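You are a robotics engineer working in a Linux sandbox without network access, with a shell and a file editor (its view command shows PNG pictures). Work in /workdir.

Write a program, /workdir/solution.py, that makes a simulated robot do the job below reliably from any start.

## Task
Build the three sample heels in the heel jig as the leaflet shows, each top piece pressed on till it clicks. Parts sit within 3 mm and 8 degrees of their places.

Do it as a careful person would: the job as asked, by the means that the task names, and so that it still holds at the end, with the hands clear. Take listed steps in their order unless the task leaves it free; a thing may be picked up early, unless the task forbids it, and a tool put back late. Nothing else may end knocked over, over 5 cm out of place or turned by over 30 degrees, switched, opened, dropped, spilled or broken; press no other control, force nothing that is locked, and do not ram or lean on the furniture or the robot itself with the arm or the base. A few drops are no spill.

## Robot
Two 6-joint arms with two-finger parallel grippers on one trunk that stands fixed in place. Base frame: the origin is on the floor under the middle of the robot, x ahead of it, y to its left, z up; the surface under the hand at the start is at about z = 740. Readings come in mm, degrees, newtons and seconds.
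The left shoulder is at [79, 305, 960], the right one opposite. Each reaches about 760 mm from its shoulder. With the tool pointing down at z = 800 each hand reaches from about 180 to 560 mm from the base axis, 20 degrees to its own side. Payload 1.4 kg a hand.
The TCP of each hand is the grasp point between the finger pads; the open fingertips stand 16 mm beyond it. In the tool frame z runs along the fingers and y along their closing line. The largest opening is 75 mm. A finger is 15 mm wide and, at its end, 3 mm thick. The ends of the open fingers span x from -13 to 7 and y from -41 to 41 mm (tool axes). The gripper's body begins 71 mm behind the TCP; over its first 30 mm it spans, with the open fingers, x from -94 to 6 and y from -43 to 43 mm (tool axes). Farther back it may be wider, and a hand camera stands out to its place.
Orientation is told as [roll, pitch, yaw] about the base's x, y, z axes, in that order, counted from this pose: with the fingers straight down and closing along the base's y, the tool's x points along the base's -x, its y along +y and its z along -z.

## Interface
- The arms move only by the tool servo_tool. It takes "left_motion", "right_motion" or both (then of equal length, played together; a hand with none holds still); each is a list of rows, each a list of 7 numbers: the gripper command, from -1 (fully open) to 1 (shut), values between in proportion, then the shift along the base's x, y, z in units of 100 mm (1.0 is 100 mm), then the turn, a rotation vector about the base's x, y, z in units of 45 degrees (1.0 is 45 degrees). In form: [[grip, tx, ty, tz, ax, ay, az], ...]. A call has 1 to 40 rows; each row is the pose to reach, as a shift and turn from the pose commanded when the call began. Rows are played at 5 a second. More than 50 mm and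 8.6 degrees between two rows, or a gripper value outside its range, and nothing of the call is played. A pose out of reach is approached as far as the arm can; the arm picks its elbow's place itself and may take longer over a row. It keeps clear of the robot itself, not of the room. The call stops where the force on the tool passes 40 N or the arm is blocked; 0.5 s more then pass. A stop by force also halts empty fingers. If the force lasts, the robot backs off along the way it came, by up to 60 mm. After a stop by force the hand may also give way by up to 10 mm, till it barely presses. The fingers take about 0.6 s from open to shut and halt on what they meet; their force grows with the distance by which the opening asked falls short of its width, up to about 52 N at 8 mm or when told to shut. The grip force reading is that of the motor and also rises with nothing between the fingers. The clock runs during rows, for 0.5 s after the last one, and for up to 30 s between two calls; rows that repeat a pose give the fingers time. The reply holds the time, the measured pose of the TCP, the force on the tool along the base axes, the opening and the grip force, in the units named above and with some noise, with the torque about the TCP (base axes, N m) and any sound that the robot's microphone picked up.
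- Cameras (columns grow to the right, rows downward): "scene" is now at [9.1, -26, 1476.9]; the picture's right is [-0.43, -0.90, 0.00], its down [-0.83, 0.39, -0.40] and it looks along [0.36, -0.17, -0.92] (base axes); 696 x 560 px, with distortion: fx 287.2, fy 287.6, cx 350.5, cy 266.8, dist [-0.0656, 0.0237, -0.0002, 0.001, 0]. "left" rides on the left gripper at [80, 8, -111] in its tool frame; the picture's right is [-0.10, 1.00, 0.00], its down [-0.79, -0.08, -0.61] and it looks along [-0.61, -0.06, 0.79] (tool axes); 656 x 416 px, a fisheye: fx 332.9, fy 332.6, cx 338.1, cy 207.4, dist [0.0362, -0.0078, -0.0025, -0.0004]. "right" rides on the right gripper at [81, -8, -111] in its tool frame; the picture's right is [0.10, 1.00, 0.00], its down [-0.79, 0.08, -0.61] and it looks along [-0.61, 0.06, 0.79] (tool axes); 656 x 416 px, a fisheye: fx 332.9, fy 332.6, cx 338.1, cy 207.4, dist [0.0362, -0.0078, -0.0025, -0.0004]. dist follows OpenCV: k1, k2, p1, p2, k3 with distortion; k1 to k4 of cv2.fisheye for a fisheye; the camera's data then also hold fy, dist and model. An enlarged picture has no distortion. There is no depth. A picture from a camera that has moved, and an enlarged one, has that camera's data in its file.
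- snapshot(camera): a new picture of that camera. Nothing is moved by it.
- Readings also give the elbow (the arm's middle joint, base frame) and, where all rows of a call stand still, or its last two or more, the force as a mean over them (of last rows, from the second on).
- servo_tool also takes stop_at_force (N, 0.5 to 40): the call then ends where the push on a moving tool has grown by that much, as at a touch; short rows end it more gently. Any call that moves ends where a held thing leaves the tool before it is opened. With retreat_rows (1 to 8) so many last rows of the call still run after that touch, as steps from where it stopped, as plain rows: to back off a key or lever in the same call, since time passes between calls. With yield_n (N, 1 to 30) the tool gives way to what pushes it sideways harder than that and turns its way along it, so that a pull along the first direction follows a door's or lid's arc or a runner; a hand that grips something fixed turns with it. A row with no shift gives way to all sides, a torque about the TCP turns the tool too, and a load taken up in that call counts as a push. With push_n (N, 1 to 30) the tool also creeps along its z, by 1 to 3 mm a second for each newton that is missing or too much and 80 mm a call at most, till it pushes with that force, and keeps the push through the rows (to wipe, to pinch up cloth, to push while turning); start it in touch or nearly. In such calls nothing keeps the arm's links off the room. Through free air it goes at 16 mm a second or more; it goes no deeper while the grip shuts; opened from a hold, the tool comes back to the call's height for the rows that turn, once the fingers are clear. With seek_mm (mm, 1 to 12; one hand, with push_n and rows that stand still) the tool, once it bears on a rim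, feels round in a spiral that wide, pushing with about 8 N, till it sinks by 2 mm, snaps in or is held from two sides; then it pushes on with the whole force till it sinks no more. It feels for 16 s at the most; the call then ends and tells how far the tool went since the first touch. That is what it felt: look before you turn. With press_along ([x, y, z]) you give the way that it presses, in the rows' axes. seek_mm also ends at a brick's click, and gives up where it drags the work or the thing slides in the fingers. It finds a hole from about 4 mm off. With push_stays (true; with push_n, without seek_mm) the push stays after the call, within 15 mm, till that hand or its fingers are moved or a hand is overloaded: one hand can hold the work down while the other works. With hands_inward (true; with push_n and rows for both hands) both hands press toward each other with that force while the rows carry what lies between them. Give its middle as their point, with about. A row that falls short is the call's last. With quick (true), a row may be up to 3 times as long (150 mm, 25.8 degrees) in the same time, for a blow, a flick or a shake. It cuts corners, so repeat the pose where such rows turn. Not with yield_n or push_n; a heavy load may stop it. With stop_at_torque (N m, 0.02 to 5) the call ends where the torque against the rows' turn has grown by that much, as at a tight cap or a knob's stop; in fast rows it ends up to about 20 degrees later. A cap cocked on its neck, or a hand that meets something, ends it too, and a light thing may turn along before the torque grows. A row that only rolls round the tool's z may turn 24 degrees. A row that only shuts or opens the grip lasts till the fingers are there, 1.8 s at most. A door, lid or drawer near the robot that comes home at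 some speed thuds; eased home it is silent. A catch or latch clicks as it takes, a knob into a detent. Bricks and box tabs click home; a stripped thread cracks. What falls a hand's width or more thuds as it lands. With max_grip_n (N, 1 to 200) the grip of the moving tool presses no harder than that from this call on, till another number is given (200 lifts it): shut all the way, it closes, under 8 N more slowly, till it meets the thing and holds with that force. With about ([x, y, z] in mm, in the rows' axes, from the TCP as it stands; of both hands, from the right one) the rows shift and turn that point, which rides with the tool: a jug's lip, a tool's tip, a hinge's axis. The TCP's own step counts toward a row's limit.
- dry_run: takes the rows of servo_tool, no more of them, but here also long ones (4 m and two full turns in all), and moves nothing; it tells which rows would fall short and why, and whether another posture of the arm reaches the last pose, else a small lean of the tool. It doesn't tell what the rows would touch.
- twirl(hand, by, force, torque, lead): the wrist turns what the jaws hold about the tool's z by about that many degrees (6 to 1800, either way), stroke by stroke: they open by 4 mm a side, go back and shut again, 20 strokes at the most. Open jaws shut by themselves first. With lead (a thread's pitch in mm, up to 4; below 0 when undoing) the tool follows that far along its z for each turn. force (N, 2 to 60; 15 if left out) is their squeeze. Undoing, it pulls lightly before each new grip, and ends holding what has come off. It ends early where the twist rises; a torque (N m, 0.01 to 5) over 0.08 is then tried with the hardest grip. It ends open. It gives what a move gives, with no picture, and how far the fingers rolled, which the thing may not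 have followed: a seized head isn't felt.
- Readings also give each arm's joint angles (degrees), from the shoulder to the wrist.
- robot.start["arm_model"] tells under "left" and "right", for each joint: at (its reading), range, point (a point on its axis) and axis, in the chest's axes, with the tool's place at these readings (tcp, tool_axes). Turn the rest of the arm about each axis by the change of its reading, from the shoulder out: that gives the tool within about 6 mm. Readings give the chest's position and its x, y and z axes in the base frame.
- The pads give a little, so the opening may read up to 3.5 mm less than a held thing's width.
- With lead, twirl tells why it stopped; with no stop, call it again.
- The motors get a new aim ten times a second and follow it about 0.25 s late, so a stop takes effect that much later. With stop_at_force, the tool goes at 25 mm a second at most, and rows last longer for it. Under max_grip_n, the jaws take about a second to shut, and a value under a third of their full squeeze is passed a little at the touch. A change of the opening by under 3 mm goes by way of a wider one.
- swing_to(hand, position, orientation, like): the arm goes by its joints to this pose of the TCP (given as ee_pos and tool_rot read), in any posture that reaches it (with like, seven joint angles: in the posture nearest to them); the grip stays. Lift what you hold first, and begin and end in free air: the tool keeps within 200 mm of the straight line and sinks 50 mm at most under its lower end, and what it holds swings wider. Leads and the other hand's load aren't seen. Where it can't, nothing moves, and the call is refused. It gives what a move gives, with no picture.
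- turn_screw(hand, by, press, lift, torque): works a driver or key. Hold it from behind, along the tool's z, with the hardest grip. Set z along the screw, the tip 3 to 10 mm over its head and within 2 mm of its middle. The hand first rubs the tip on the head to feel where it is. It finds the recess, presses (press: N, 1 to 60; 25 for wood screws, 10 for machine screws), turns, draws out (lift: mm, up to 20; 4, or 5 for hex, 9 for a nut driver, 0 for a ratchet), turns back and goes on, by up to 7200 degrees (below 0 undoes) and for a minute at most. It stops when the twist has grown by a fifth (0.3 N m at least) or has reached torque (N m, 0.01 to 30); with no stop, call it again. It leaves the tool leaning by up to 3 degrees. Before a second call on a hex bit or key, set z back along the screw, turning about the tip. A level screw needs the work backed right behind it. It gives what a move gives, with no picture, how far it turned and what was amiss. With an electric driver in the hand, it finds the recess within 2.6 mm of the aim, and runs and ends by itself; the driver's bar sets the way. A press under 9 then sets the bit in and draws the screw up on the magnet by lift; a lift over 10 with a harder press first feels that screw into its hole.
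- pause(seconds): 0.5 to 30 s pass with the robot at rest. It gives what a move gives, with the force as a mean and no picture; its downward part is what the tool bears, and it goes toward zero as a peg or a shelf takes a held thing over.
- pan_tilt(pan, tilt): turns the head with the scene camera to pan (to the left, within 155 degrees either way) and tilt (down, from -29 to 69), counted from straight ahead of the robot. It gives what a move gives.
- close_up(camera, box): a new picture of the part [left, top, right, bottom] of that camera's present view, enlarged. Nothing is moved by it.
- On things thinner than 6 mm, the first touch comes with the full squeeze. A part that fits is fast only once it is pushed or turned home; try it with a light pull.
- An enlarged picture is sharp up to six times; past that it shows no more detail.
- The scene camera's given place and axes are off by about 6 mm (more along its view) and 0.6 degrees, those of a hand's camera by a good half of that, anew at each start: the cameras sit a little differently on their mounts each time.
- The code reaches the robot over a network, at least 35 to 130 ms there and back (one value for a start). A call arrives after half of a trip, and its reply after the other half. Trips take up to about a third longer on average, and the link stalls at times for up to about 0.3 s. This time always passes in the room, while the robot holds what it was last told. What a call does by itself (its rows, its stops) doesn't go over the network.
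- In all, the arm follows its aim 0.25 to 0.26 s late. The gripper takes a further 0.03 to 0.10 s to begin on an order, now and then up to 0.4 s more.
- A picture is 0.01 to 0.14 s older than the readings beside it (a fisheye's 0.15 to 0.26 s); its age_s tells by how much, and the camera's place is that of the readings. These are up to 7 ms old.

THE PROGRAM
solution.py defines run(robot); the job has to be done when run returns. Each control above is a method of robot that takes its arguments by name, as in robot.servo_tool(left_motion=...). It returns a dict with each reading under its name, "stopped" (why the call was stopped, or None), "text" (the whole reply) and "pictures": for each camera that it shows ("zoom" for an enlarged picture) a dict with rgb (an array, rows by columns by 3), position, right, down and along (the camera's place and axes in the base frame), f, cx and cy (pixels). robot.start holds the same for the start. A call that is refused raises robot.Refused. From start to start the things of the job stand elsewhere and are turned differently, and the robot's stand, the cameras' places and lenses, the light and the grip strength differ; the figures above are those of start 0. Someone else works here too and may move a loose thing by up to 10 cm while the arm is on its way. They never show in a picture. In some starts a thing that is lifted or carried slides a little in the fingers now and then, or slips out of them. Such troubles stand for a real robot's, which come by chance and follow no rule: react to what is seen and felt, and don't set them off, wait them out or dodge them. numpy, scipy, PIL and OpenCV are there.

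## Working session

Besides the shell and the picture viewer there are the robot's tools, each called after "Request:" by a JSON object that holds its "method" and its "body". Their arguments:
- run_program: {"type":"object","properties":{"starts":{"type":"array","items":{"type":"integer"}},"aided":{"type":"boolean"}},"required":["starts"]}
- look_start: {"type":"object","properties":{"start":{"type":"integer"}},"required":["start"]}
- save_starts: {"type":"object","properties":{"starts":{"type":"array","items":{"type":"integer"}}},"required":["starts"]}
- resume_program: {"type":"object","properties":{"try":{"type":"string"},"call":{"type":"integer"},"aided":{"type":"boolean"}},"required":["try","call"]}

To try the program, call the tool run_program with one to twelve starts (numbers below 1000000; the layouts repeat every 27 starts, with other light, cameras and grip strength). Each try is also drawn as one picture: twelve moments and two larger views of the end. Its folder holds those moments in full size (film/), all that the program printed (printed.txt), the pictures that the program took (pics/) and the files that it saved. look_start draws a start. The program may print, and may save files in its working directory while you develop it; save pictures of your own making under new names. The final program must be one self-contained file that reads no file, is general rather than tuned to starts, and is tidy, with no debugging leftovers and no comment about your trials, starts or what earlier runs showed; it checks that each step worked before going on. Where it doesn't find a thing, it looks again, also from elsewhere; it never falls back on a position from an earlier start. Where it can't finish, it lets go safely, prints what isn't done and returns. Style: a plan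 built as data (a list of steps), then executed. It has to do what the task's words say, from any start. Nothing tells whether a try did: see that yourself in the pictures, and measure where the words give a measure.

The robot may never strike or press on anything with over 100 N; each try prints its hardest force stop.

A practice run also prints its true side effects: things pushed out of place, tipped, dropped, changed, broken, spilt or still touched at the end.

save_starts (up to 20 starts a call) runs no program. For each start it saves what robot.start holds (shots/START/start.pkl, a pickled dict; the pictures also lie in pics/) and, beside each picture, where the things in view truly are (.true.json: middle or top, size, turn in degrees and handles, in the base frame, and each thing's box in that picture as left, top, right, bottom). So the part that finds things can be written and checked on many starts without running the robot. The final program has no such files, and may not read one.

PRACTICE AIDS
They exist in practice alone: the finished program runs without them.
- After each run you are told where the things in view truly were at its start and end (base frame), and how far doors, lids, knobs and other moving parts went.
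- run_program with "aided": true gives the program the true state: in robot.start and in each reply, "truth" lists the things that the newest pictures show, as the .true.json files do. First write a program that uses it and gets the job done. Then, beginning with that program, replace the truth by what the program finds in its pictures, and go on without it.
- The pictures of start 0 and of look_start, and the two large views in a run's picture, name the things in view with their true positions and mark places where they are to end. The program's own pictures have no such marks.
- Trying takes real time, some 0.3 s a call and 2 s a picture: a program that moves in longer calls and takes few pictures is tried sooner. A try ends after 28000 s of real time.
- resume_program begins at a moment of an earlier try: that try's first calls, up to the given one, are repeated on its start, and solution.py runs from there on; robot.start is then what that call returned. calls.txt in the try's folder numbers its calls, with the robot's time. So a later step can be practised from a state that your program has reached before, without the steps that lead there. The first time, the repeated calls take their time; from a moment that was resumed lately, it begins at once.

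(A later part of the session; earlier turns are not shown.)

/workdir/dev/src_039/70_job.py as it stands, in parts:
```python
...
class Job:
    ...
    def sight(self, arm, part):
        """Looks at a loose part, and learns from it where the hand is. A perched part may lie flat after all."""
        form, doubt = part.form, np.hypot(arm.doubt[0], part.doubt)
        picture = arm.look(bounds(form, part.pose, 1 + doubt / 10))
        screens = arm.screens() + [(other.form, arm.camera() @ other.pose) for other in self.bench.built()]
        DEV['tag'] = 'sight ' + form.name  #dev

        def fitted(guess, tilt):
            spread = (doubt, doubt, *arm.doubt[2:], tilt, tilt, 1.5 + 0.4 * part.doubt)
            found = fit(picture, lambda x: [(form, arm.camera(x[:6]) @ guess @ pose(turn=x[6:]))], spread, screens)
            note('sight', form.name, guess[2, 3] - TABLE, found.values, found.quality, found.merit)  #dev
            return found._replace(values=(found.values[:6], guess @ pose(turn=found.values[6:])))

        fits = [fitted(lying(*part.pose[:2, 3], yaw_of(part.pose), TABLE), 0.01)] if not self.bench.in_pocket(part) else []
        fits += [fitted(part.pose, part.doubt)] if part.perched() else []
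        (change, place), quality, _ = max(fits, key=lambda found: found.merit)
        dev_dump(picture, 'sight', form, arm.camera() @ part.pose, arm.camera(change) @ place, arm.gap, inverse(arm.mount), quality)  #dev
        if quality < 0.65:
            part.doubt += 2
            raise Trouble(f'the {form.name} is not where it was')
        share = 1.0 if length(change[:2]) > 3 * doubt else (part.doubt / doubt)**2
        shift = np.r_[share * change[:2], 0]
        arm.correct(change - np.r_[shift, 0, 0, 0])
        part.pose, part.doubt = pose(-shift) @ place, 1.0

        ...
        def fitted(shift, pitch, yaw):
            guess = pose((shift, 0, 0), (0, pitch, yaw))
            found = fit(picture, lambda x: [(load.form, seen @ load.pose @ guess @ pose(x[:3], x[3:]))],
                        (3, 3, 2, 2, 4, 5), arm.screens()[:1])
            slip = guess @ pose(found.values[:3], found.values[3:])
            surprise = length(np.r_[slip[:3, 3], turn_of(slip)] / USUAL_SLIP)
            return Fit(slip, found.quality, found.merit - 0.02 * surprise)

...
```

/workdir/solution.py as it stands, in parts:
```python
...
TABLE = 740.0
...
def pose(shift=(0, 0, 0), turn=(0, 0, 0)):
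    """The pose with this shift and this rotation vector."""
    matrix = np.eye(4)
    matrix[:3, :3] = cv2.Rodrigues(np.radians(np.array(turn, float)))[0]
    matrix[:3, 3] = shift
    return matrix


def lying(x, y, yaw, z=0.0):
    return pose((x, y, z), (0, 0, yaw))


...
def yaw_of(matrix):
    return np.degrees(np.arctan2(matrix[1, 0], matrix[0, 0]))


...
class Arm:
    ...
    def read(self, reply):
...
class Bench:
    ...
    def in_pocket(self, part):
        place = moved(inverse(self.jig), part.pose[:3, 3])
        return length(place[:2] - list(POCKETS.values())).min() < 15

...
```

```bash
cd /workdir/dev; python3 build.py final; cd ..; awk 'length>120 {print FILENAME": "FNR": "length}' solution.py; grep -nE 'DEV|note\(|pickle|#dev|os\.' solution.py; wc -l solution.py; python3 -m pyflakes solution.py 2>&1 | head; cat dev/src/40_arm.py
```

```text
1682 lines
solution.py: 1369: 123
1682 solution.py
python3.13: No module named pyflakes
# ----------------------------------------------------------------------------------------- arms

WIDEST, GENTLE_GRIP, FULL_GRIP = 75.0, 14, 200
POSTURE = ('ee_pos', 'tool_rot', 'joint angles')
SLACK = np.array([0.25, 0.9, 0.4, 0.35, 0.3, 0.43])
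FINE_JOINTS = np.eye(6)[:, [1, 3, 4]]
SWING = np.array([0, 0, 0, 0, 1.5, 0])
# The joints' stiffness, in N mm of work for a degree of motion, for each degree of lead.
STIFFNESS = np.array([80, 80, 80, 10, 10, 10]) * 1000 * np.radians(1)**2
# Near its full stretch the elbow is moved slowly, and it is never straightened further than this.
STRAIGHTEST = 19.0
STILL = np.array([0.03, 0.03, 0.04, 0.08, 0.08, 0.2])
# How far a hand may be from where it is believed to be: x, y, z and three turns.
UNSEEN_DOUBT = np.array([14.0, 14.0, 8.0, 4.0, 4.0, 4.0])
FAR_DOUBT = np.array([14.0, 14.0, 6.0, 2.0, 2.0, 2.0])
TRAVEL_DOUBT = np.array([5.0, 5.0, 3.0, 1.0, 1.0, 1.0])
NUDGE_DOUBT = np.array([2.0, 2.0, 2.0, 0.7, 0.7, 0.7])
# The room that a travelling hand leaves to the leaflet and the bin, and by how much it may be drawn in for that.
BERTH, PULLS = 45.0, np.arange(0, 200, 10)


def line(start, goal, stride, turn_stride=5.0):
    """Poses on the straight way from the start (left out) to the goal."""
    shift, turn = goal[:3, 3] - start[:3, 3], turn_of(goal @ inverse(start))
    count = int(max(1, np.ceil(length(shift) / stride), np.ceil(length(turn) / turn_stride)))
    poses = [pose(turn=turn * n / count) @ start for n in range(1, count + 1)]
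    for n, between in enumerate(poses, 1):
        between[:3, 3] = start[:3, 3] + shift * n / count
    return poses


def eased(needs, slope):
    """The least values that meet these needs and change by no more than the slope from one to the next."""
    steps = np.arange(len(needs))
    return (np.array(needs) - slope * np.abs(steps[:, None] - steps)).max(1)


def hand_balls(side, gap):
    """Balls (x, y, z, radius in the tool frame) that stand for the hand and the wrist."""
    rings = Fingers(gap).rings
    levels = [rings[:, n] + share * (rings[:, n + 1] - rings[:, n])
              for n in range(3) for share in (0, 0.33, 0.67)]
    fingers = np.concatenate(levels).reshape(-1, 3)
    body = [(x, y, z, 12) for x in (-82, -44, -6) for y in (-33, 0, 33) for z in (-80, -105)]
    camera = (80, 8 if side == 'left' else -8, -111, 21)
    return np.vstack([np.c_[fingers, np.zeros(len(fingers))], body, camera,
                      (35, 0, -115, 20), (-44, 0, -135, 33), (-44, 0, -175, 38), (-44, 0, -235, 38)])


class Arm:
    """One arm: it knows its true pose as the camera last told it, and leads its sticky joints."""

    def __init__(self, robot, side):
        self.robot, self.side = robot, side
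        self.parked = self.measured = self.clicked = False
        self.read(robot.pause(seconds=0.5))
        self.aim = self.goal = self.reading
        self.lens = Picture(robot.snapshot(camera=side)['pictures'][side])
        self.stated_mount = self.mount = inverse(self.reading) @ self.lens.pose
        self.correction = self.usual = np.zeros(6)
        self.doubt, self.memory, self.findings = UNSEEN_DOUBT, [], []
        self.opening, self.load, self.grasp = WIDEST, None, None
        self.measure_mount()

    def read(self, reply):
        self.reading = pose(reply[f'{self.side}_ee_pos'])
        self.reading[:3, :3] = Rotation.from_euler('xyz', reply[f'{self.side}_tool_rot'], degrees=True).as_matrix()
        self.reading = self.reading @ FINGERS_DOWN
        self.gap = reply[f'{self.side}_finger_gap']
        self.force = np.array(reply[f'{self.side}_ft_force'])  #dev
        self.reply = reply
        self.listen(reply)

    def listen(self, reply):
        self.clicked |= any(sound in (reply.get('heard') or '') for sound in ('snap', 'click'))

    def twist(self, position, correction):
        """The turn of a correction, which is told about the axes outward, across and up."""
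        outward = self.outward(position)
        turn = correction[3] * outward + correction[4] * outward @ lying(0, 0, -90)[:3, :3] + (0, 0, correction[5])
        return Rotation.from_rotvec(turn, degrees=True).as_matrix()

    def outward(self, position):
        return unit((position - ARM_FOOT[self.side]) * (1, 1, 0))

    def true_pose(self, change=0.0):
        correction, true = self.correction + change, self.reading.copy()
        true[:3, :3] = self.twist(true[:3, 3], correction) @ true[:3, :3]
        true[:3, 3] += correction[:3]
        return true

    def joints_at(self, true, correction):
        """The joint angles that are read when the hand truly is at these poses."""
        hands = np.array(true)
        hands[..., :3, 3] -= correction[:3]
        hands[..., :3, :3] = self.twist(hands[..., :3, 3], -correction) @ hands[..., :3, :3]
        return joints_for(self.side, hands)

    def correct(self, change):
        self.correction, self.doubt = self.correction + change, NUDGE_DOUBT
        self.memory.append((self.true_pose(), self.correction))
        self.findings.append(self.correction)
        self.usual = np.median(self.findings, 0)

    def recall(self, goal):
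        """Takes up the correction that was found at poses like this one."""
        if self.memory:
            unlike = np.array([length((goal - hand)[:3, 3]) / 150 + length(turn_of(goal @ inverse(hand))) / 60
                               for hand, _ in self.memory])
            self.correction = np.average([found for _, found in self.memory], 0, (unlike + 0.2)**-4)
            self.doubt = np.minimum(TRAVEL_DOUBT * (1 + unlike.min()), FAR_DOUBT)

    def forget(self):
        self.memory, self.correction, self.doubt = [], self.usual, np.maximum(self.doubt, FAR_DOUBT)

    def camera(self, change=0.0):
        """Takes the base frame into the hand camera's."""
        return inverse(self.true_pose(change) @ self.mount)

    def load_pose(self):
        return self.true_pose() @ self.load.pose

    def holds(self):
        return self.opening == 0 and self.gap > 15

    def look(self, points=None, margin=15):
        """A picture of the whole view, or an enlarged one of these points of the base frame."""
        if points is None:
            picture = Picture(self.robot.snapshot(camera=self.side)['pictures'][self.side])
        else:
            reply = self.robot.close_up(camera=self.side, box=self.lens.box(moved(self.camera(), points), margin))
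            picture = Picture(reply['pictures']['zoom'])
            self.listen(reply)
        self.reading = picture.pose @ inverse(self.stated_mount)
        picture.pose = inverse(self.camera())
        return picture

    def screens(self):
        """What hides things from the hand camera: the fingers and their load."""
        seen = inverse(self.mount)
        hiding = [(Fingers(self.gap).screen(), seen)]
        return hiding + ([(self.load.form, seen @ self.load.pose)] if self.load else [])

    def measure_mount(self):
        """Finds from the fingers' edges where the camera truly sits on the hand."""
        fingers = Fingers(self.gap)
        picture = self.look(moved(self.true_pose(), fingers.rings[:, :3].reshape(-1, 3)), 25)
        for depth in (0, 4, -4, 8, -8, 12, -12):
            guess = inverse(self.mount) @ pose(depth * self.mount[:3, 2])
            found = fit(picture, lambda x: [(fingers, guess @ pose(x[:3], x[3:]))], (3, 3, 3, 0.35, 0.35, 0.35))
            note('mount', self.side, depth, found.values, found.quality)  #dev
            if found.quality > 0.87:
                self.mount, self.measured = inverse(guess @ pose(found.values[:3], found.values[3:])), True
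                return

    def play(self, aims, **options):
        """Sends the commanded pose through these poses."""
        poses = [self.aim]
        for aim in aims:
            poses += line(poses[-1], aim, 48, 8.3)
        grip = 1 - 2 * self.opening / WIDEST
        for first in range(1, len(poses), 40):
            chunk = poses[first:first + 40]
            rows = [[grip, *((aim - self.aim)[:3, 3] / 100), *(turn_of(aim @ inverse(self.aim)) / 45)] for aim in chunk]
            self.read(self.robot.servo_tool(**{f'{self.side}_motion': np.array(rows).tolist()}, **options))
            self.aim, self.parked = chunk[-1], False
            extra = [l for l in self.reply['text'].splitlines() if not l.startswith(('left_', 'right_', 't:', 'chest', 'head pan')) and 'allow a turn' not in l and 'stops so far' not in l]  #dev
            if extra or self.reply['stopped']: note('  TEXT', extra, repr(self.reply.get('heard')))  #dev
            if self.reply['stopped']:
                self.aim = self.reading
                raise Trouble(f'the {self.side} arm was stopped ({self.reply["stopped"].split(";")[0]})')
            if 'out of reach' in self.reply['text']:
                self.settle()
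                raise Trouble(f'the {self.side} arm fell short of a pose')

    def settle(self):
        """Makes the commanded pose the measured one again."""
        self.aim, now = self.reading, {name: self.reply[f'{self.side}_{name}'] for name in POSTURE}
        with suppress(self.robot.Refused):
            self.read(self.robot.swing_to(hand=self.side, position=now['ee_pos'], orientation=now['tool_rot'],
                                          like=now['joint angles']))

    def drive(self, path, touching=False):
        """Takes the joints through these angles; each is led by what its friction takes."""
        first = joints = joints_for(self.side, self.reading)
        heading, aims = np.zeros(6), []
        for wanted in path:
            going = np.abs(wanted - joints) > STILL
            heading = np.where(going, np.sign(wanted - joints), heading)
            joints = np.where(going, wanted, joints)
            aims.append(hand_at(self.side, np.clip(joints + heading * SLACK, JOINTS_LOW, JOINTS_HIGH)))
        self.play(aims + aims[-1:])
        surprise = np.abs(heading) * (joints - joints_for(self.side, self.reading))
        note('  move', (self.reading - hand_at(self.side, path[-1]))[:3, 3], turn_of(self.reading @ inverse(hand_at(self.side, path[-1]))), 'F', self.force, 'sur', surprise, 'dq', joints - first)  #dev
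        if not touching:
            trust = np.where(np.abs(joints - first) > 1.5, 0.5, 0.15)
            self.aim = hand_at(self.side, joints_for(self.side, self.aim) - trust * np.clip(surprise, -1.5, 1.5))

    def follow(self, path):
        """Goes through these true poses; where the arm is too short for one, it stays nearer to the shoulder."""
        route = [joints_for(self.side, self.reading)]
        for true in path:
            nearer = np.repeat(true[None], 70, 0)
            nearer[:, :3, 3] -= np.outer(range(70), self.outward(true[:3, 3]))
            options = self.joints_at(nearer, self.correction)
            short = (options[:, 2] > STRAIGHTEST).argmax()
            steps = np.abs(options[short] - route[-1])[:3].max() / np.clip(options[short, 2] / 10, 2, 5.2)
            route += list(np.linspace(route[-1], options[short], 2 + int(steps))[1:])
        room = joint_room(np.array(route[1:]))
        if room.min() < 0 or short: note('  LIMIT', room.min(), 'short', short, route[1 + room.argmin()], room.argmin(), len(room))  #dev
        if short > 10 or room[-1] < -1 or room.min() < -8:
            raise Trouble(f'the {self.side} arm does not reach so far')
        self.drive(route[1:])

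    def move(self, *goals):
        self.goal = goals[-1]
        self.follow([hand for start, goal in zip((self.true_pose(), *goals), goals) for hand in line(start, goal, 12)])

    def travel(self, goal, bench):
        """Goes to a far pose, clear of all that is on the bench; if out of reach that way, by way of home."""
        self.goal = goal
        self.recall(goal)
        try:
            self.follow(self.way(goal, bench))
        except Trouble:
            if self.reply['stopped']:
                raise
            for stop in (hand_pose(ARM_FOOT[self.side] + (300, 0, -30), 0, 0), goal):
                self.follow(self.way(stop, bench))

    def way(self, goal, bench):
        """Straight up, across by the joints, and straight down; drawn in as far as the fixtures call for."""
        balls = hand_balls(self.side, WIDEST)
        if self.load:
            balls = np.vstack([balls, np.pad(moved(self.load.pose, self.load.form.outline), ((0, 0), (0, 1)))])
        centres, radii = balls[:, :3], balls[:, 3]

        def shortfall(hand):
            points = moved(hand, centres)
            return max(0.0, (bench.floor(points, radii) + radii - points[:, 2]).max())

        def overreach(hand):
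            points = moved(hand, centres) - PULLS[:, None, None] * self.outward(hand[:3, 3])
            return PULLS[np.minimum((bench.from_fixtures(points) - radii).min(1), BERTH).argmax()]

        start = self.true_pose()
        first, last = (raised(hand, shortfall(hand)) for hand in (start, goal))
        ends = joints_for(self.side, np.array([first, last]))
        count = int(max(np.abs(ends[1] - ends[0]).max() / 5, length((goal - start)[:3, 3]) / 30)) + 2
        path = [hand_at(self.side, joints) for joints in np.linspace(*ends, count)]
        for hand in path:
            hand[0, 3] = min(hand[0, 3], max(start[0, 3], goal[0, 3], 520))
        pulls = eased([overreach(hand) for hand in path], 15)
        path = [pose(-pull * self.outward(hand[:3, 3])) @ hand for hand, pull in zip(path, pulls)]
        path = line(path[0], first, 25)[::-1] + path + line(path[-1], last, 25)
        path = [raised(hand, lift) for hand, lift in zip(path, eased([shortfall(hand) for hand in path], 12))]
        return line(start, path[0], 15) + path + line(path[-1], goal, 15)

    def rates(self, joints, point):
        """How far this point of the hand moves for a degree of each joint."""
        places = [moved(hand_at(self.side, joints + step), point) for step in 0.01 * np.eye(6)]
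        return 100 * (np.array(places) - moved(hand_at(self.side, joints), point)).T

    def lower(self, point, target, run_up=0.0, touching=False):
        """Brings a point of the hand straight down to the target, turning three joints only.

        The joints stick and slip in short moves, so with a run-up each of the three starts afresh
        from the same side, and the others stand still.
        """
        joints, start = joints_for(self.side, self.reading), moved(self.true_pose(), point)
        offset = moved(self.reading, point) - start
        top = max(start[2], target[2] + run_up)
        stops = [(*start[:2], top)] + [(*target[:2], top)] * 3 if run_up else []
        heights = np.linspace(top, target[2], 2 + int((top - target[2]) / 3.5))[1:]
        path = []
        for stop in stops + [(*target[:2], height) for height in heights]:
            for _ in range(3):
                miss = stop + offset - moved(hand_at(self.side, joints), point)
                joints = joints + FINE_JOINTS @ np.linalg.solve(self.rates(joints, point) @ FINE_JOINTS, miss)
            path.append(joints - SWING * (run_up > 0 and len(path) in (1, 2)))
        self.drive(path, touching)

    def leading(self, joints, point, force):
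        """The pose to command so that this point of the hand bears straight down with this force."""
        lead = -force * self.rates(joints, point)[2] / STIFFNESS
        return hand_at(self.side, np.clip(joints + lead + np.clip(3 * lead, -SLACK, SLACK), JOINTS_LOW, JOINTS_HIGH))

    def press(self, point, force):
        aim = self.leading(joints_for(self.side, self.reading), point, force)
        ends = joints_for(self.side, np.array([self.aim, aim]))
        before = self.reading  #dev
        self.play([hand_at(self.side, joints) for joints in np.linspace(*ends, 4)[[1, 2, 3, 3]]])
        note('  press', force, moved(self.reading, point) - moved(before, point), turn_of(self.reading @ inverse(before)), 'F', self.force)  #dev

    def wipe(self, point, force, shift):
        """Draws a point of the hand along by this shift, while it bears down with this force."""
        path = line(self.reading, pose(shift) @ self.reading, 4)
        self.press(point, force)
        self.play([self.leading(joints_for(self.side, hand), point, force) for hand in path + path[-1:]])
        note('  wipe', force, (self.reading - path[-1])[:3, 3], 'F', self.force)  #dev
        self.press(point, 0)

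    def grip(self, opening, force=FULL_GRIP):
        self.opening = min(opening, WIDEST)
        self.play([self.aim] * 3, max_grip_n=force)
        note('  grip', opening, force, self.gap, self.reply[self.side + '_grip_force'])  #dev
```

```bash
cd /workdir/dev; cat src/50_bench.py src/60_routes.py
```

```text
# ---------------------------------------------------------------------------------------- bench

AREA_LOW, AREA_HIGH = np.array([120, -730]), np.array([900, 730])
TILES = [((x0, y0), (x1, y1)) for x0, x1 in ((140, 490), (410, 830))
         for y0, y1 in ((-710, -180), (-265, 265), (180, 710))]
# The robot's own mounting plate (its front, half width and top) and the radius of its shoulders.
STAND_FRONT, STAND_HALF, STAND_TOP, SHOULDER_RADIUS = 164.0, 440.0, 848.0, 64.0


@dataclass(eq=False)
class Part:
    """A part and its pose: in the base frame when loose, in the tool's when held, else in the jig's."""
    form: Form
    pose: np.ndarray
    doubt: float = 1.0

    def perched(self):
        """Whether this loose part lies on something else than the table alone."""
        return self.pose[2, 3] > TABLE + 1

    def among(self, parts):
        return any(part.form is self.form and length((part.pose - self.pose)[:2, 3]) < 12 for part in parts)

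    def heights_over(self, thing):
        """How high the thing rises above the table, under or right beside each point of this part's sole."""
        over = thing.form.distance(moved(inverse(thing.pose) @ self.pose, self.form.sole)) < 2
        return over * (thing.pose[2, 3] + thing.form.height - TABLE)


def rectangle(low, high, z):
    return np.array([(x, y, z) for x in (low[0], high[0]) for y in (low[1], high[1])], float)


class Bench:
    """What is known of the table: the jig, its stacks, the loose parts and the room between them."""

    def __init__(self):
        self.jig, self.loose, self.settled, self.fallen = None, [], [], set()
        self.stacks = {pocket: [] for pocket in POCKETS}
        self.bare = self.far_from_fixtures = np.full(AREA_HIGH - AREA_LOW, 999.0)

    def built(self, but=None):
        return [Part(part.form, self.jig @ part.pose)
                for pocket, stack in self.stacks.items() if pocket != but for part in stack]

    def around(self, *gone):
        """All that stands on the table but these parts."""
        return [Part(JIG, self.jig), *self.built(), *(part for part in self.loose if part not in gone)]

    def finished(self):
        """The parts as they will stand in the end."""
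        future = Bench()
        future.jig = self.jig
        for _, form, pocket in BUILDING:
            future.stacks[pocket].append(Part(form, future.place_for(pocket)))
        return future.built()

    def missing(self):
        """The forms whose whereabouts are not known."""
        forms = [step.form for step in BUILDING]
        for part in self.built() + self.loose:
            forms.remove(part.form)
        return forms

    def place_for(self, pocket):
        """Where the next part of this pocket goes, in the jig's frame."""
        stack = self.stacks[pocket]
        return stack[0].pose @ layer(len(stack)) if stack else lying(*POCKETS[pocket], 0, POCKET_FLOOR)

    def in_pocket(self, part):
        place = moved(inverse(self.jig), part.pose[:3, 3])
        return length(place[:2] - list(POCKETS.values())).min() < 15

    def behind_jig(self, points):
        local = moved(inverse(self.jig), points)
        return (local[..., 0] > 0) & (local[..., 0] < 175) & (np.abs(local[..., 1]) < 160)

    def plate(self):
        return moved(self.jig, JIG.corners * (1.04, 1.02, 1))

    def find_jig(self, overview, zoom):
        """Tries the likeliest of the jig-sized patches that have bare table all round."""
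        view = TopView(overview, AREA_LOW, AREA_HIGH)
        covered = (~view.table).astype(np.float32)
        inner, outer = (cv2.blur(covered, size, borderType=cv2.BORDER_REPLICATE) for size in ((250, 90), (340, 160)))
        score = cv2.blur(inner - outer, (9, 9))
        for _ in range(3):
            cell = np.unravel_index(score.argmax(), score.shape)
            cv2.ellipse(score, (int(cell[1]), int(cell[0])), (130, 50), 0, 0, 360, -1, cv2.FILLED)
            spot = AREA_LOW + cell
            _, rough = view.match(covered - view.table, JIG.corners + (0, 0, PLATE), spot, range(-30, 31, 2), 40)
            picture = zoom(rectangle(spot - (100, 190), spot + (100, 190), PLATE))
            quality, jig = refined(picture, JIG, raised(rough, PLATE))
            note('jig', jig[:2, 3], yaw_of(jig), quality)  #dev
            if quality > 0.55:
                self.jig = jig
                self.map_table(view)
                return

    def map_table(self, view):
        """Notes how far each point is inside the table's edge, and how far from the leaflet and the bin."""
        _, labels, stats, _ = cv2.connectedComponentsWithStats(view.table.astype(np.uint8), connectivity=4)
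        cells = cv2.findNonZero((labels == 1 + stats[1:, cv2.CC_STAT_AREA].argmax()).astype(np.uint8))
        top = cv2.fillConvexPoly(np.zeros(labels.shape, np.uint8), cv2.convexHull(cells), 1)
        others = top & ~view.table & ~view.shadow(self.plate(), AREA_LOW, labels.shape)
        others[:int(self.jig[0, 3] - AREA_LOW[0])] = 0
        fixtures = cv2.morphologyEx(others, cv2.MORPH_OPEN, np.ones((45, 95), np.uint8))
        self.far_from_fixtures = cv2.distanceTransform(1 - fixtures, cv2.DIST_L2, 5)
        self.bare = cv2.distanceTransform(top & ~fixtures, cv2.DIST_L2, 5)

    def forget_loose(self):
        """Counts the loose parts as missing, but for those known to be in a pocket, where they hardly show."""
        self.settled = [part for part in self.loose if not part.perched()]
        self.loose = [part for part in self.loose if self.in_pocket(part) and part.doubt < 5]

    def find_parts(self, pictures, doubt):
        """Adds to the loose parts the missing ones, each where it shows best. One that fell may lie anyhow."""
        seen, found = [], []
        screens = [moved(part.pose, column(1.1 * part.form.outline, 0, part.form.top)) for part in self.built()]
        screens += [] if self.fallen else [self.plate()]
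        for picture, (low, high) in pictures:
            view = TopView(picture, np.subtract(low, 30), np.add(high, 30), screens, self.plate())
            for form in dict.fromkeys(self.missing()):
                fell = form in self.fallen
                for score, place in view.sightings(form, 6 if fell else 1):
                    off_plate = JIG.distance(moved(inverse(self.jig), place[:3, 3])) > 0
                    if self.lookup(self.bare, place[:3, 3]) > 10 and (off_plate or fell):
                        quality, place = refined(picture, form, place, fell)
                        seen.append((score * quality, Part(form, place, doubt)))
        for score, part in sorted(seen, key=lambda entry: -entry[0]):
            apart = all(length((part.pose - other.pose)[:2, 3]) > 28 + 2 * doubt for other in self.loose)
            if score > 0.38 and apart and part.form in self.missing():
                self.loose.append(part)
                found.append(part)
                note('part', part.form.name, part.pose[:2, 3], yaw_of(part.pose), score)  #dev
        for part in found:
            if part.form in self.fallen and not part.among(self.settled):
                self.lay_down(part)

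    def lay_down(self, part):
        """Lays a part that fell on what is under it. A part that it now hides is still there."""
        for old in self.settled:
            if old.form in self.missing() and not old.among(self.loose) and part.heights_over(old).any():
                self.loose.append(Part(old.form, old.pose, 4.0))
        ground = TABLE + np.max([part.heights_over(thing) for thing in self.around(part)], 0)
        part.pose = raised(part.pose, (ground - moved(part.pose, part.form.sole)[:, 2]).max())
        part.doubt = max(part.doubt, 4.0)
        note('PERCHED', part.form.name, part.pose[:3, 3], turn_of(lying(0, 0, -yaw_of(part.pose)) @ part.pose))  #dev

    @staticmethod
    def lookup(table, points):
        cells = np.clip(points[..., :2] - AREA_LOW, 0, np.subtract(table.shape, 1)).astype(int)
        return table[cells[..., 0], cells[..., 1]]

    @staticmethod
    def from_stand(points):
        return np.maximum(points[..., 0] - STAND_FRONT, np.abs(points[..., 1]) - STAND_HALF)

    def from_fixtures(self, points):
        """How far the points are from the bin and from the leaflet, which leans back."""
        lean = 0.4 * np.maximum(points[..., 2:] - TABLE - 60, 0)
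        return self.lookup(self.far_from_fixtures, points - lean * (1, 0, 0))

    def clearance(self, points, radii, things):
        """The least room between these balls and the things, the jig, the fixtures and the robot."""
        heights = points[..., 2]
        shoulders = np.hypot(points[..., 0] - ARM_FOOT['left'][0], np.abs(points[..., 1]) - ARM_FOOT['left'][1])
        robot = np.minimum(np.maximum(self.from_stand(points), heights - STAND_TOP), shoulders - SHOULDER_RADIUS)
        room = [radii + np.minimum(0.1 * (robot - radii), 1) + np.maximum(0.7 * (robot - radii - 15), 0) + 0.5,
                np.where(radii > 0, heights - TABLE, 99), self.from_fixtures(points) - 8]
        room += [thing.form.room(moved(inverse(thing.pose), points)) for thing in things]
        return (np.min(room, 0) - radii).min(-1)

    def floor(self, points, radii):
        """The height that a travelling hand keeps above, at each of these points."""
        over_stand = self.from_stand(points) - radii < 20
        if self.jig is None:
            return np.where(over_stand, STAND_TOP + 35, TABLE + 110)
        tallest_loose = TABLE + max([part.form.top for part in self.loose], default=10)
        tallest_built = max([part.pose[2, 3] + part.form.top for part in self.built()], default=PLATE + RIM)
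        over_jig = JIG.distance(moved(inverse(self.jig), points)) - radii < 30
        level = np.where(over_jig, max(tallest_built, tallest_loose), tallest_loose) + 24
        return np.where(over_stand, STAND_TOP + 35, level)
# --------------------------------------------------------------------------------------- routes

Grasp = namedtuple('Grasp', 'pose width opening cost')
Route = namedtuple('Route', 'cost side grasp spot hooked', defaults=(None, False))
LEANS = (-25, -12, 0, 10, 18, 25, 30, 35, 40, 45, 48)
HOOK_LEANS = (35, 45, 50, 55, 60)
# The hand's yaw against the part's, and the risk of that grasp. Between 24 and 90 the part is squeezed out.
TURNS = {side * turn: risk for side in (1, -1)
         for turn, risk in ((0, 0), (12, 8), (24, 20), (90, 1), (102, 9), (114, 22), (156, 28), (168, 10))} | {180: 0}
SPOTS = np.array([(x, y, TABLE) for x in range(280, 600, 30) for y in range(-555, 560, 30)])
SPOT_YAWS = np.arange(-180, 180, 15)
PAD, TIP = np.array([-1.0, 0.0, 13.0]), np.array([-1.0, 0.0, 16.0])
# Two hand poses are much the same if their entries differ by less than this.
ALIKE = np.array([[0.1, 0.1, 0.1, 50], [0.1, 0.1, 0.1, 50], [0.1, 0.1, 0.1, 130], [1, 1, 1, 1]])
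REGRASP_COST, DETOUR_COST, FAILURE_COST, AWKWARD, RISKY, BLOCKED = 25.0, 90.0, 45.0, 24.0, 110.0, 1e4


@cache
def grasp_for(form, turn, lean):
    """The hand's pose in the part's frame. A seat is held high enough to clear its pocket's rim."""
    frame = lying(form.hub - 4, 0, turn)
    rim = moved(inverse(frame), np.vstack([form.rim.points, form.outline]))
    between = rim[np.abs(rim[:, 0]) < 8, 1]
    hand = hand_pose((0, 0, 0), 0, lean)
    lowest = moved(hand, Fingers(0).rings[0, 0])[:, 2].min()
    hand[:3, 3] = -moved(hand, PAD)[0], (between.max() + between.min()) / 2, (8.4 if form.pins else 1.3) - lowest
    width = np.ptp(between)
    cost = TURNS[turn] * max(1, lean / 20) + 0.15 * abs(lean - 10) + 0.6 * max(lean - 33, -lean, 0) + max(width - 60, 0)
    return Grasp(frame @ hand, width, min(width + 16, WIDEST), cost)


def hook_for(form, turn, lean, spin):
    """The pose of a shut hand, lying on its side, with its tip behind the part, or on a seat before its pins."""
    frame, hand = lying(0, 0, turn), hand_pose((0, 0, 0), 0, lean) @ lying(0, 0, spin)
    ahead = moved(inverse(frame), form.outline)[:, 0]
    tip = (ahead.min() + 8, 0, form.height + 2) if form.pins else (ahead.max() + 9, 0, 5)
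    hand[:3, 3] = tip - moved(hand, TIP)
    return Grasp(frame @ hand, 0.0, 2.0, 0.3 * lean)


def cheapest(routes):
    return min(filter(None, routes), key=lambda route: route.cost, default=None)


class Router:
    """Chooses the arm and the grasp for a part, and a spot to put it down on if it needs a new grasp."""

    def __init__(self, bench, arms):
        self.bench, self.arms, self.failures = bench, arms, {side: [] for side in SIDES}

    def strain(self, side, hands):
        """What it costs the arm to reach each of these poses, and to hover over it."""
        arm = self.arms[side]
        room = np.minimum(*(joint_room(arm.joints_at(raised(hands, lift), arm.usual)) for lift in (0, 45)))
        failures = sum((np.abs(hands - failed) < ALIKE).all((-1, -2)) for failed in self.failures[side])
        return np.where(room > 4, 0.025 * np.maximum(32 - room, 0)**2 + 4 * np.maximum(11 - room, 0), BLOCKED) \
            + FAILURE_COST * failures

    def crowding(self, side, hands, opening, things):
        """What it costs to stand with the open hand so near to other things."""
        balls = hand_balls(side, opening)
        points = np.swapaxes(hands[..., :3, :3] @ balls[:, :3].T, -1, -2) + hands[..., None, :3, 3]
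        room = self.bench.clearance(points, balls[:, 3], things)
        return np.where(room > 1, 0.3 * np.maximum(12 - room, 0)**2, BLOCKED)

    def holds(self, form, place, turns, things):
        """The arms and grasps that can hold the form at this place, as routes."""
        routes = []
        for side, turn, lean in product(SIDES, turns, LEANS):
            grasp = grasp_for(form, turn, lean)
            cost = grasp.cost + self.strain(side, place @ grasp.pose)
            if cost < BLOCKED:
                cost += self.crowding(side, place @ grasp.pose, grasp.opening, things)
                routes += [Route(cost, side, grasp)] if cost < BLOCKED else []
        return sorted(routes, key=lambda route: route.cost)

    def finishes(self, form, pocket, *gone):
        """The arms and grasps that can set the form into its pocket, once these loose parts are gone."""
        things = [part for part in self.bench.loose if part not in gone] + self.bench.built(but=pocket)
        return self.holds(form, self.bench.jig @ self.bench.place_for(pocket), (0,), things)

    def free_places(self, things):
        """The poses in which a part may be put down, and what each costs for the lack of room round it."""
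        room = self.bench.clearance(SPOTS[:, None], np.zeros(1), things)
        free = (room > 52) & (self.bench.lookup(self.bench.bare, SPOTS) > 70) & ~self.bench.behind_jig(SPOTS)
        places = np.array([lying(x, y, yaw, z) for x, y, z in SPOTS[free] for yaw in SPOT_YAWS])
        return places, np.repeat(0.03 * np.maximum(85 - room[free], 0)**2, len(SPOT_YAWS))

    def detour(self, starts, finishes, things):
        """The cheapest of these starts, with a spot from which one of the finishes can take the part."""
        places, tightness = self.free_places(things)
        if not starts or not len(places):
            return None
        midway = DETOUR_COST + 0.1 * length(places[:, :2, 3] - (360, 0))
        legs = [np.array([route.cost + self.strain(route.side, places @ route.grasp.pose) for route in routes])
                .reshape(-1, len(places)) for routes in (starts, finishes)]

        def totals():
            return tightness + legs[0].min(0) + np.vstack([legs[1], midway]).min(0)

        chosen = np.argsort(totals())[:400]
        for costs, route in zip([*legs[0], *legs[1]], starts + finishes):
            open_to = chosen[costs[chosen] < BLOCKED]
            costs[open_to] += self.crowding(route.side, places[open_to] @ route.grasp.pose, route.grasp.opening, things)
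        best = chosen[totals()[chosen].argmin()]
        route = starts[legs[0][:, best].argmin()]._replace(cost=totals()[best] + REGRASP_COST, spot=places[best])
        return route if route.cost < BLOCKED else None

    def hooks(self, part, things):
        """The ways to draw a far part nearer with a fingertip, as routes."""
        routes = []
        for side, skew, lean, spin, way in product(SIDES, range(-36, 37, 12), HOOK_LEANS, (90, -90), (55, 30)):
            outward = part.pose[:2, 3] - ARM_FOOT[side][:2]
            yaw = np.degrees(np.arctan2(outward[1], outward[0])) + skew
            grasp = hook_for(part.form, yaw - yaw_of(part.pose), lean, spin)
            places = np.array([pose(-share * way * lying(0, 0, yaw)[:3, 0]) @ part.pose for share in (0, 0.5, 1)])
            cost = grasp.cost + 0.2 * abs(skew) + 15 * (way < 50) + self.strain(side, places @ grasp.pose).max()
            swept = np.vstack([moved(place, part.form.outline) for place in places[1:]])
            if length(outward) > 590 and cost < BLOCKED and self.bench.clearance(swept, np.zeros(1), things) > 5:
                cost += self.crowding(side, raised(places @ grasp.pose, -2), grasp.opening, things).max()
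                routes += [Route(cost, side, grasp, places[-1], True)] if cost < BLOCKED else []
        return routes

    def route(self, part, pocket, direct=True, without=None):
        """The next move for this part on its way to the pocket, or None."""
        things = self.bench.around(part, without)
        starts = self.holds(part.form, part.pose, TURNS, things)
        finishes = self.finishes(part.form, pocket, part, without)
        if direct and not finishes:
            return None
        if not starts or starts[0].cost > AWKWARD:
            hook = cheapest(self.hooks(part, things))
            if hook and (not starts or hook.cost < starts[0].cost + 15):
                return hook._replace(cost=hook.cost + 2 * REGRASP_COST)
        best = cheapest(start._replace(cost=start.cost + finish.cost - start.grasp.cost)
                        for start, finish in product(starts, finishes)
                        if direct and start.side == finish.side and start.grasp is finish.grasp)
        if best and best.cost < REGRASP_COST + 10:
            return best
        things += [] if direct else [part, *self.bench.finished()]
        return cheapest([best, self.detour(starts[:12], finishes, things)])

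    def next_move(self, parts, pocket, direct=True):
        """The best move for one of these parts, else for a part that is in its way: the part and its route."""
        moves = [(part, self.route(part, pocket, direct)) for part in parts]
        moves = [move for move in moves if move[1]]
        if min((route.cost for _, route in moves), default=BLOCKED) > RISKY:
            ends = np.array([self.bench.jig @ self.bench.place_for(pocket)] + [part.pose for part in parts])[:, :2, 3]
            near = [other for other in self.bench.loose if length(ends - other.pose[:2, 3]).min() < 180]
            for part, other in product(parts, near):
                freed = other is not part and self.route(part, pocket, direct, without=other)
                aside = freed and freed.cost < RISKY and self.route(other, pocket_of(other.form), direct=False)
                if aside:
                    moves.append((other, aside._replace(cost=aside.cost + freed.cost)))
        return min(moves, key=lambda move: move[1].cost, default=(None, None))

    def shut_in(self):
        """The loose parts that will be hidden, or much harder to take, once the heels stand in the jig."""
        def least_cost(part, things):
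            return min([route.cost for route in self.holds(part.form, part.pose, TURNS, things)], default=BLOCKED)

        jig = [Part(JIG, self.bench.jig)]
        return [part for part in self.bench.loose if self.bench.behind_jig(part.pose[:3, 3])
                or least_cost(part, jig + self.bench.finished()) > least_cost(part, jig) + 22]
```

```bash
cd /workdir/dev; cat ed.py; python3 - <<'E'
from ed import *
import re
p='src/70_job.py'
s=open(p).read()
old="""        fits = [fitted(lying(*part.pose[:2, 3], yaw_of(part.pose), TABLE), 0.01)] if not self.bench.in_pocket(part) else []
"""
new="""        flat = lying(*part.pose[:2, 3], yaw_of(part.pose), TABLE)
        fits = [] if self.bench.in_pocket(part) else [fitted(flat, 0.01)]
"""
assert old in s
open(p,'w').write(s.replace(old,new))
E
python3 build.py final; cd ..; awk 'length>120 {print FILENAME": "FNR": "length}' solution.py; python3 -c "import ast;ast.parse(open('solution.py').read())"; cat dev/src/30_vision.py
```

```text
def sub(f,*pairs):
    f='/workdir/dev/src/'+f; t=open(f).read()
    for a,b in zip(pairs[::2],pairs[1::2]):
        assert t.count(a)>=1,(f,a); t=t.replace(a,b)
    open(f,'w').write(t)
def between(f,a,b,new):
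    f='/workdir/dev/src/'+f; t=open(f).read(); i=t.index(a); j=t.index(b,i) if b else len(t)
    open(f,'w').write(t[:i]+new+t[j:])
1683 lines
# ------------------------------------------------------------------------------------- pictures

WIDEST_SHIFT, FEWEST_POINTS, SEED_SPACING = 90, 25, 16.0


def sample(image, pixels):
    pixels = np.clip(pixels, -1e4, 1e4).astype(np.float32)
    return cv2.remap(image, pixels[..., 0], pixels[..., 1], cv2.INTER_LINEAR, borderMode=cv2.BORDER_REPLICATE)


class Picture:
    def __init__(self, data):
        self.image = cv2.GaussianBlur(data['rgb'].astype(np.float32), (0, 0), 0.7)
        self.size = np.array(self.image.shape[1::-1])
        left, _, right = np.linalg.svd(np.column_stack([data['right'], data['down'], data['along']]))
        self.pose = pose(data['position'])
        self.pose[:3, :3] = left @ right
        self.focal = np.array([data['f'], data.get('fy', data['f'])])
        self.centre = np.array([data['cx'], data['cy']])
        self.lens, self.bend = data.get('model'), data.get('dist')
        self.edge_maps = None
        self.index = DEV['zooms'] = DEV.get('zooms', 0) + (not self.lens)  #dev

    def pixels(self, points):
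        """Where points, given in the camera's frame, show."""
        flat = points[..., :2] / np.maximum(points[..., 2:], 1e-3)
        radius = length(flat)[..., None] + 1e-9
        if self.lens == 'fisheye':
            angle = np.arctan(radius)
            flat = flat * angle / radius * (1 + sum(k * angle**(2 * n + 2) for n, k in enumerate(self.bend)))
        elif self.lens:
            flat = flat * (1 + self.bend[0] * radius**2 + self.bend[1] * radius**4)
        return flat * self.focal + self.centre

    def shows(self, pixels):
        return ((pixels > 4) & (pixels < self.size - 5)).all(-1)

    def box(self, points, margin):
        """The part of this picture that holds these points of the camera's frame."""
        pixels = self.pixels(points)
        low = np.clip(pixels.min(0) - margin, 0, self.size - 80)
        high = np.clip(pixels.max(0) + margin, low + 80, self.size)
        return [int(value) for value in (*low, *high)]

    def likely_shifts(self, pixels, normals, reach):
        """The shifts, up to reach pixels, that put many of these points on edges, each with its votes."""
        if self.edge_maps is None:
            half = cv2.pyrDown(self.image)
            slopes = [cv2.Sobel(half, -1, 1 - axis, axis) / 8 for axis in (0, 1)]
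            across = [length(np.cos(angle) * slopes[0] + np.sin(angle) * slopes[1])
                      for angle in np.arange(12) * np.pi / 12]
            clear = [np.maximum(across[n] - 2 * across[n - 6], 0).astype(np.float32) for n in range(12)]
            soft = [cv2.GaussianBlur(cv2.dilate(m / (m + 3), np.ones((3, 3))), (0, 0), 1.2) for m in clear]
            self.edge_maps = [np.pad(edge_map, WIDEST_SHIFT // 2) for edge_map in soft]
        reach = int(reach / 2)
        span = 2 * reach + 1
        votes = np.zeros((span, span), np.float32)
        bins = np.round(np.arctan2(normals[:, 1], normals[:, 0]) * 12 / np.pi).astype(int) % 12
        for (u, v), index in zip(np.round(pixels / 2).astype(int) + WIDEST_SHIFT // 2 - reach, bins):
            votes += self.edge_maps[index][v:v + span, u:u + span]
        rows, columns = np.nonzero((votes == cv2.dilate(votes, np.ones((7, 7)))) & (votes >= 0.7 * votes.max()))
        return [(votes[row, column], 2.0 * (np.array([column, row]) - reach)) for row, column in zip(rows, columns)]

    def nearest_edges(self, pixels, normals, printed, scale):
        """How far along each normal the likeliest edge lies, and how strong it is."""
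        steps = np.arange(-int(3 * scale) - 2, int(3 * scale) + 3.0)
        line = pixels[:, None] + steps[:, None] * normals[:, None]
        sideways = normals[:, None, ::-1] * (-1.5, 1.5)
        profile = sum(sample(self.image, line + k * sideways) for k in (-1, 0, 1)) / 3
        change = (profile[:, 2:] - profile[:, :-2]) / 2
        slope = np.where(printed[:, None], np.maximum(-change.sum(2), 0) / np.sqrt(3), length(change))
        before, here, after = slope[:, :-2], slope[:, 1:-1], slope[:, 2:]
        peak = (here > before) & (here >= after) & (here > 1.5)
        offsets = steps[2:-2] + peak * 0.5 * (before - after) / np.minimum(before - 2 * here + after, -1e-6)
        best = np.arange(len(pixels)), (peak * np.sqrt(here) * np.exp(-0.5 * (offsets / scale)**2)).argmax(1)
        return offsets[best], (peak * here)[best]


# Quality is the share of the model's points that lie on edges; in the merit, faint edges count for less.
Fit = namedtuple('Fit', 'values quality merit', defaults=(0.0, 0.0))


class Sketch:
    """The visible edges of some bodies in a picture, and how they move with a few unknowns.

    bodies(values) lists forms with their poses in the camera's frame; screens only hide things.
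    """

    def __init__(self, picture, bodies, values, screens):
        listed = bodies(values)
        nudged = [bodies(values + step) for step in 1e-3 * np.eye(len(values))]
        pieces, rates = [], []
        for index, (form, place) in enumerate(listed):
            edges = form.edges(inverse(place)[:3, 3])
            points = moved(place, edges.points)
            pieces.append(edges._replace(points=points, tangents=edges.tangents @ place[:3, :3].T))
            rates.append(np.stack([1e3 * (moved(other[index][1], edges.points) - points) for other in nudged], -1))
        edges = joined(pieces)
        seen = (edges.weights > 0) & (edges.points[:, 2] > 20) & picture.shows(picture.pixels(edges.points))
        for form, place in [*listed, *screens]:
            back = inverse(place)
            for faces, margin in form.solids:
                seen[seen] = ~behind(faces, back[:3, 3], moved(back, edges.points[seen]), margin)
        points, tangents, self.weights, self.printed = (part[seen] for part in edges)
        self.pixels = picture.pixels(points)
        lens = np.stack([100 * (picture.pixels(points + step) - self.pixels) for step in 0.01 * np.eye(3)], -1)
        self.normals = unit(np.einsum('nij,nj->ni', lens, tangents))[:, ::-1] * (1, -1)
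        self.rates = lens @ np.concatenate(rates)[seen]
        self.across = np.einsum('ni,nij->nj', self.normals, self.rates)
        self.values = values

    def shifted(self, shift, spread):
        """The likeliest values that shift the whole sketch by so many pixels."""
        rates = self.rates.reshape(-1, len(spread))
        scale = 4.0 * len(self.pixels)
        wanted = np.tile(shift, len(self.pixels))
        return self.values + np.linalg.solve(rates.T @ rates / scale + np.diag(spread**-2), rates.T @ wanted / scale)

    def settle(self, picture, spread, scales):
        values = self.values
        for scale in scales:
            pixels = self.pixels + self.rates @ (values - self.values)
            offsets, strength = picture.nearest_edges(pixels, self.normals, self.printed, scale)
            wanted = offsets + self.across @ (values - self.values)
            trust = self.weights**2 * strength / (strength + 4) / (0.8 * scale)**2
            for _ in range(3):
                misses = wanted - self.across @ (values - self.values)
                weighted = self.across.T * trust / (1 + (2 * misses / scale)**2)
                values = values + np.linalg.solve(weighted @ self.across + np.diag(spread**-2),
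                                                  weighted @ misses - values / spread**2)
        hits = (np.abs(misses) < 1.2) & (strength > 0)
        self.hits = hits  #dev
        return Fit(values, *np.average([hits, hits * strength / (strength + 4)], 1, self.weights))


def fit(picture, bodies, spread, screens=()):
    """Finds the unknowns, each about zero with its spread, that lay the bodies' edges on the picture's.

    The first two unknowns are shifts; where they are very unsure, a grid of them is searched.
    """
    spread = np.array(spread, float)
    local = np.r_[np.minimum(spread[:2], SEED_SPACING / 4), spread[2:]]
    seeds = int(np.round((3 * spread[0]) / SEED_SPACING)) if spread[0] > local[0] else 0
    guesses = []
    for seed in np.ndindex(2 * seeds + 1, 2 * seeds + 1):
        sketch = Sketch(picture, bodies, np.r_[SEED_SPACING * (np.array(seed) - seeds), 0 * spread[2:]], screens)
        if len(sketch.pixels) >= FEWEST_POINTS:
            reach = min(8 + 3 * length(sketch.rates.mean(0) * local).max(), WIDEST_SHIFT)
            shifts = picture.likely_shifts(sketch.pixels, sketch.normals, reach)
            guesses += [(votes, sketch, shift) for votes, shift in shifts]
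            guesses += [(np.inf, sketch, np.zeros(2))] if not seeds else []
    best = Fit(0 * spread)
    kept = None  #dev
    for _, sketch, shift in sorted(guesses, key=lambda guess: -guess[0])[:14]:
        found = Fit(sketch.shifted(shift, local))
        for scales in ((5, 4, 3), (3, 2, 1.5), (1.5, 1.2)):
            sketch = Sketch(picture, bodies, found.values, screens)
            if len(sketch.pixels) < FEWEST_POINTS:
                break
            found = sketch.settle(picture, spread, scales)
        else:
            best = max(best, found, key=lambda candidate: candidate.merit)
            kept = sketch if best is found else kept  #dev
        if best.quality > 0.95:
            break
    dev_draw(picture, kept, best)  #dev
    return best


def fit_turned(picture, bodies, spread, screens):
    """Like fit, for unknowns whose fourth to sixth are turns; where it fits poorly, a grid of those is searched."""
    plain = best = fit(picture, bodies, spread, screens)
    for turn in sorted(product((0, -3, 3), repeat=3), key=length)[1:]:
        if plain.quality < 0.7 and best.quality < 0.93:
            seed = np.pad(turn, (3, len(spread) - 6))
            found = fit(picture, lambda x: bodies(x + seed), spread, screens)
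            best = max(best, found._replace(values=found.values + seed), key=lambda candidate: candidate.quality)
    if best is not plain: note('!! TURNED', plain.quality, best.quality)  #dev
    return best if best.quality > 0.8 else plain


# The tones of the parts' tops, less the table's: log red / green, log blue / green, log brightness.
TONES = {'table': (0, 0, 0), 'orange': (0.64, -0.74, -0.08), 'tan': (0.31, -0.46, 0.28),
         'brown': (0.47, -0.36, -0.46), 'cream': (0.20, -0.29, 0.47), 'red': (0.89, -0.21, -0.39),
         'grey': (0.13, -0.12, 0.02), 'black': (0.15, -0.13, -0.64)}
Sighting = namedtuple('Sighting', 'score pose')


class TopView:
    """A part of a picture redrawn as seen from above, one cell a millimetre, sorted by colour.

    The jig's plate, whose grey is less blue than that of the parts, counts as table if its corners are given.
    """
    level = TABLE + 8

    def __init__(self, picture, low, high, screens=(), plate=None):
        self.low, self.eye = np.array(low, float), picture.pose[:3, 3]
        x, y = np.meshgrid(np.arange(low[0], high[0]), np.arange(low[1], high[1]), indexing='ij')
        pixels = picture.pixels(moved(inverse(picture.pose), np.dstack([x, y, np.full(x.shape, self.level)])))
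        self.seen = picture.shows(pixels)
        for points in screens:
            self.seen &= ~self.shadow(points, self.low, x.shape)
        logs = np.log(cv2.GaussianBlur(sample(picture.image, pixels), (0, 0), 0.8) + 6)
        tones = np.dstack([logs[..., 0] - logs[..., 1], logs[..., 2] - logs[..., 1], logs.mean(2)])
        blue = np.where(self.seen, 2 * tones[..., 1] - tones[..., 0], -9)
        bluest = np.percentile(blue[self.seen], 85) if self.seen.any() else -9
        overall = np.median(tones[np.abs(blue - bluest) < 0.12], axis=0)
        plain = (self.seen & (length((tones - overall) / (0.07, 0.07, 0.6)) < 1)).astype(np.float32)[..., None]
        nearby = cv2.blur(plain, (91, 91))[..., None] + 0.02
        tones -= (cv2.blur(tones * plain, (91, 91)) + 0.02 * overall) / nearby
        misfits = np.stack([length((tones - tone) / (0.07, 0.07, 0.5 if name == 'table' else 0.22))
                            for name, tone in TONES.items()])
        self.colours = np.where(self.seen & (misfits.min(0) < 3.5), misfits.argmin(0), -1)
        on_plate = plate is not None and self.shadow(plate, self.low, x.shape) & self.seen & (tones[..., 2] > -0.3)
        if np.any(on_plate):
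            self.colours[on_plate & (np.abs(blue - np.median(blue[on_plate])) < 0.05)] = 0
        self.table = self.colours == 0

    def shadow(self, points, low, shape):
        """The cells that the convex body round these points covers."""
        drop = (self.eye[2] - self.level) / np.maximum(self.eye[2] - points[:, 2:], 5)
        cells = (self.eye + (points - self.eye) * drop)[:, :2] - low
        hull = cv2.convexHull(np.round(16 * cells[:, ::-1]).astype(np.int32))
        return cv2.fillConvexPoly(np.zeros(shape, np.uint8), hull, 1, shift=4) > 0

    def evidence(self, colour):
        """Plus one where this colour shows and minus one on bare table."""
        return (self.colours == list(TONES).index(colour)).astype(np.float32) - self.table

    def spots(self, colour):
        """The middles of the patches of this colour that are about as big as a part."""
        filled = cv2.GaussianBlur(np.maximum(self.evidence(colour), 0), (0, 0), 12)
        score = filled - cv2.GaussianBlur(1 - self.table.astype(np.float32), (0, 0), 50)
        peaks = (score == cv2.dilate(score, np.ones((41, 41)))) & (score > 0.05) & (filled > 0.35)
        return self.low + np.argwhere(peaks)

    def match(self, evidence, corners, spot, yaws, slack):
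        """Where near the spot, and at which yaw, the body's shadow best covers the evidence."""
        half = int(length(corners[:, :2]).max()) + 22
        cell = np.round(spot - self.low).astype(int)
        window = np.pad(evidence, half + slack)[cell[0]:, cell[1]:][:2 * (half + slack), :2 * (half + slack)]
        spot, best = self.low + cell, Sighting(-1.0, None)
        for yaw in yaws:
            inside = self.shadow(moved(lying(*spot, yaw), corners), spot - half, (2 * half, 2 * half))
            ring = (cv2.dilate(inside.astype(np.uint8), np.ones((15, 15))) > 0) & ~inside
            pattern = (inside.astype(np.float32) - ring) / (inside.sum() + ring.sum())
            _, score, _, (dy, dx) = cv2.minMaxLoc(cv2.matchTemplate(window, pattern.astype(np.float32), cv2.TM_CCORR))
            if score > best.score:
                best = Sighting(score, lying(*(spot + (dx, dy) - slack), yaw))
        return best

    def sightings(self, form, sectors):
        """The places where this form may lie: for each patch of its colour, the best one in each sector of yaws."""
        evidence, corners = self.evidence(form.colour), form.corners + (0, 0, TABLE)
        found = [self.match(evidence, corners, spot, yaws, 14) for spot in self.spots(form.colour)
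                 for yaws in np.array_split(range(-180, 180, 8), sectors)]
        return [Sighting(score, raised(place, TABLE)) for score, place in found if score > 0.4]


def nudged(place, values):
    """A lying thing's pose, shifted along its own x and y and turned."""
    return place @ lying(*values[:3])


def refined(picture, form, place, tilted=False):
    """The pose of a lying thing as its edges in a picture taken from afar give it, and how well."""
    camera, tilt = inverse(picture.pose), 8.0 if tilted else 0.5
    found = fit(picture, lambda x: [(form, camera @ nudged(place, x) @ pose((0, 0, x[3]), (*x[4:], 0)))],
                (4, 4, 6, 2, tilt, tilt))
    return Sighting(found.quality, nudged(place, found.values) @ pose(turn=(*tilted * found.values[4:], 0)))
```

```bash
cd /workdir/dev; rm -rf src_040; cp -r src src_040; cp ../solution.py final_040.py; cat t_leaf.py
```

```text
import glob,cv2,numpy as np,os,sys
ims=[]
for d in sorted(sum((glob.glob('../runs/%s_start*'%p) for p in sys.argv[1:]),[])):
    fs=sorted(glob.glob(d+'/film/*')); 
    b=cv2.imread(fs[-1]); A=[cv2.imread(f) for f in fs[1:4]]
    df=np.min([cv2.absdiff(cv2.GaussianBlur(a,(0,0),1),cv2.GaussianBlur(b,(0,0),1)).max(2) for a in A],0)
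    im=b//2+20; im[df>22]=(0,0,255); h,w=df.shape; im=cv2.resize(im[h//16:h*9//16,w//7:w*13//14],(300,156)); cv2.putText(im,d[8:],(3,14),0,.5,(0,255,255),1); ims.append(im)
while len(ims)%5: ims.append(0*ims[0])
cv2.imwrite('/tmp/s.png',np.vstack([np.hstack(ims[i:i+5]) for i in range(0,len(ims),5)]))
```

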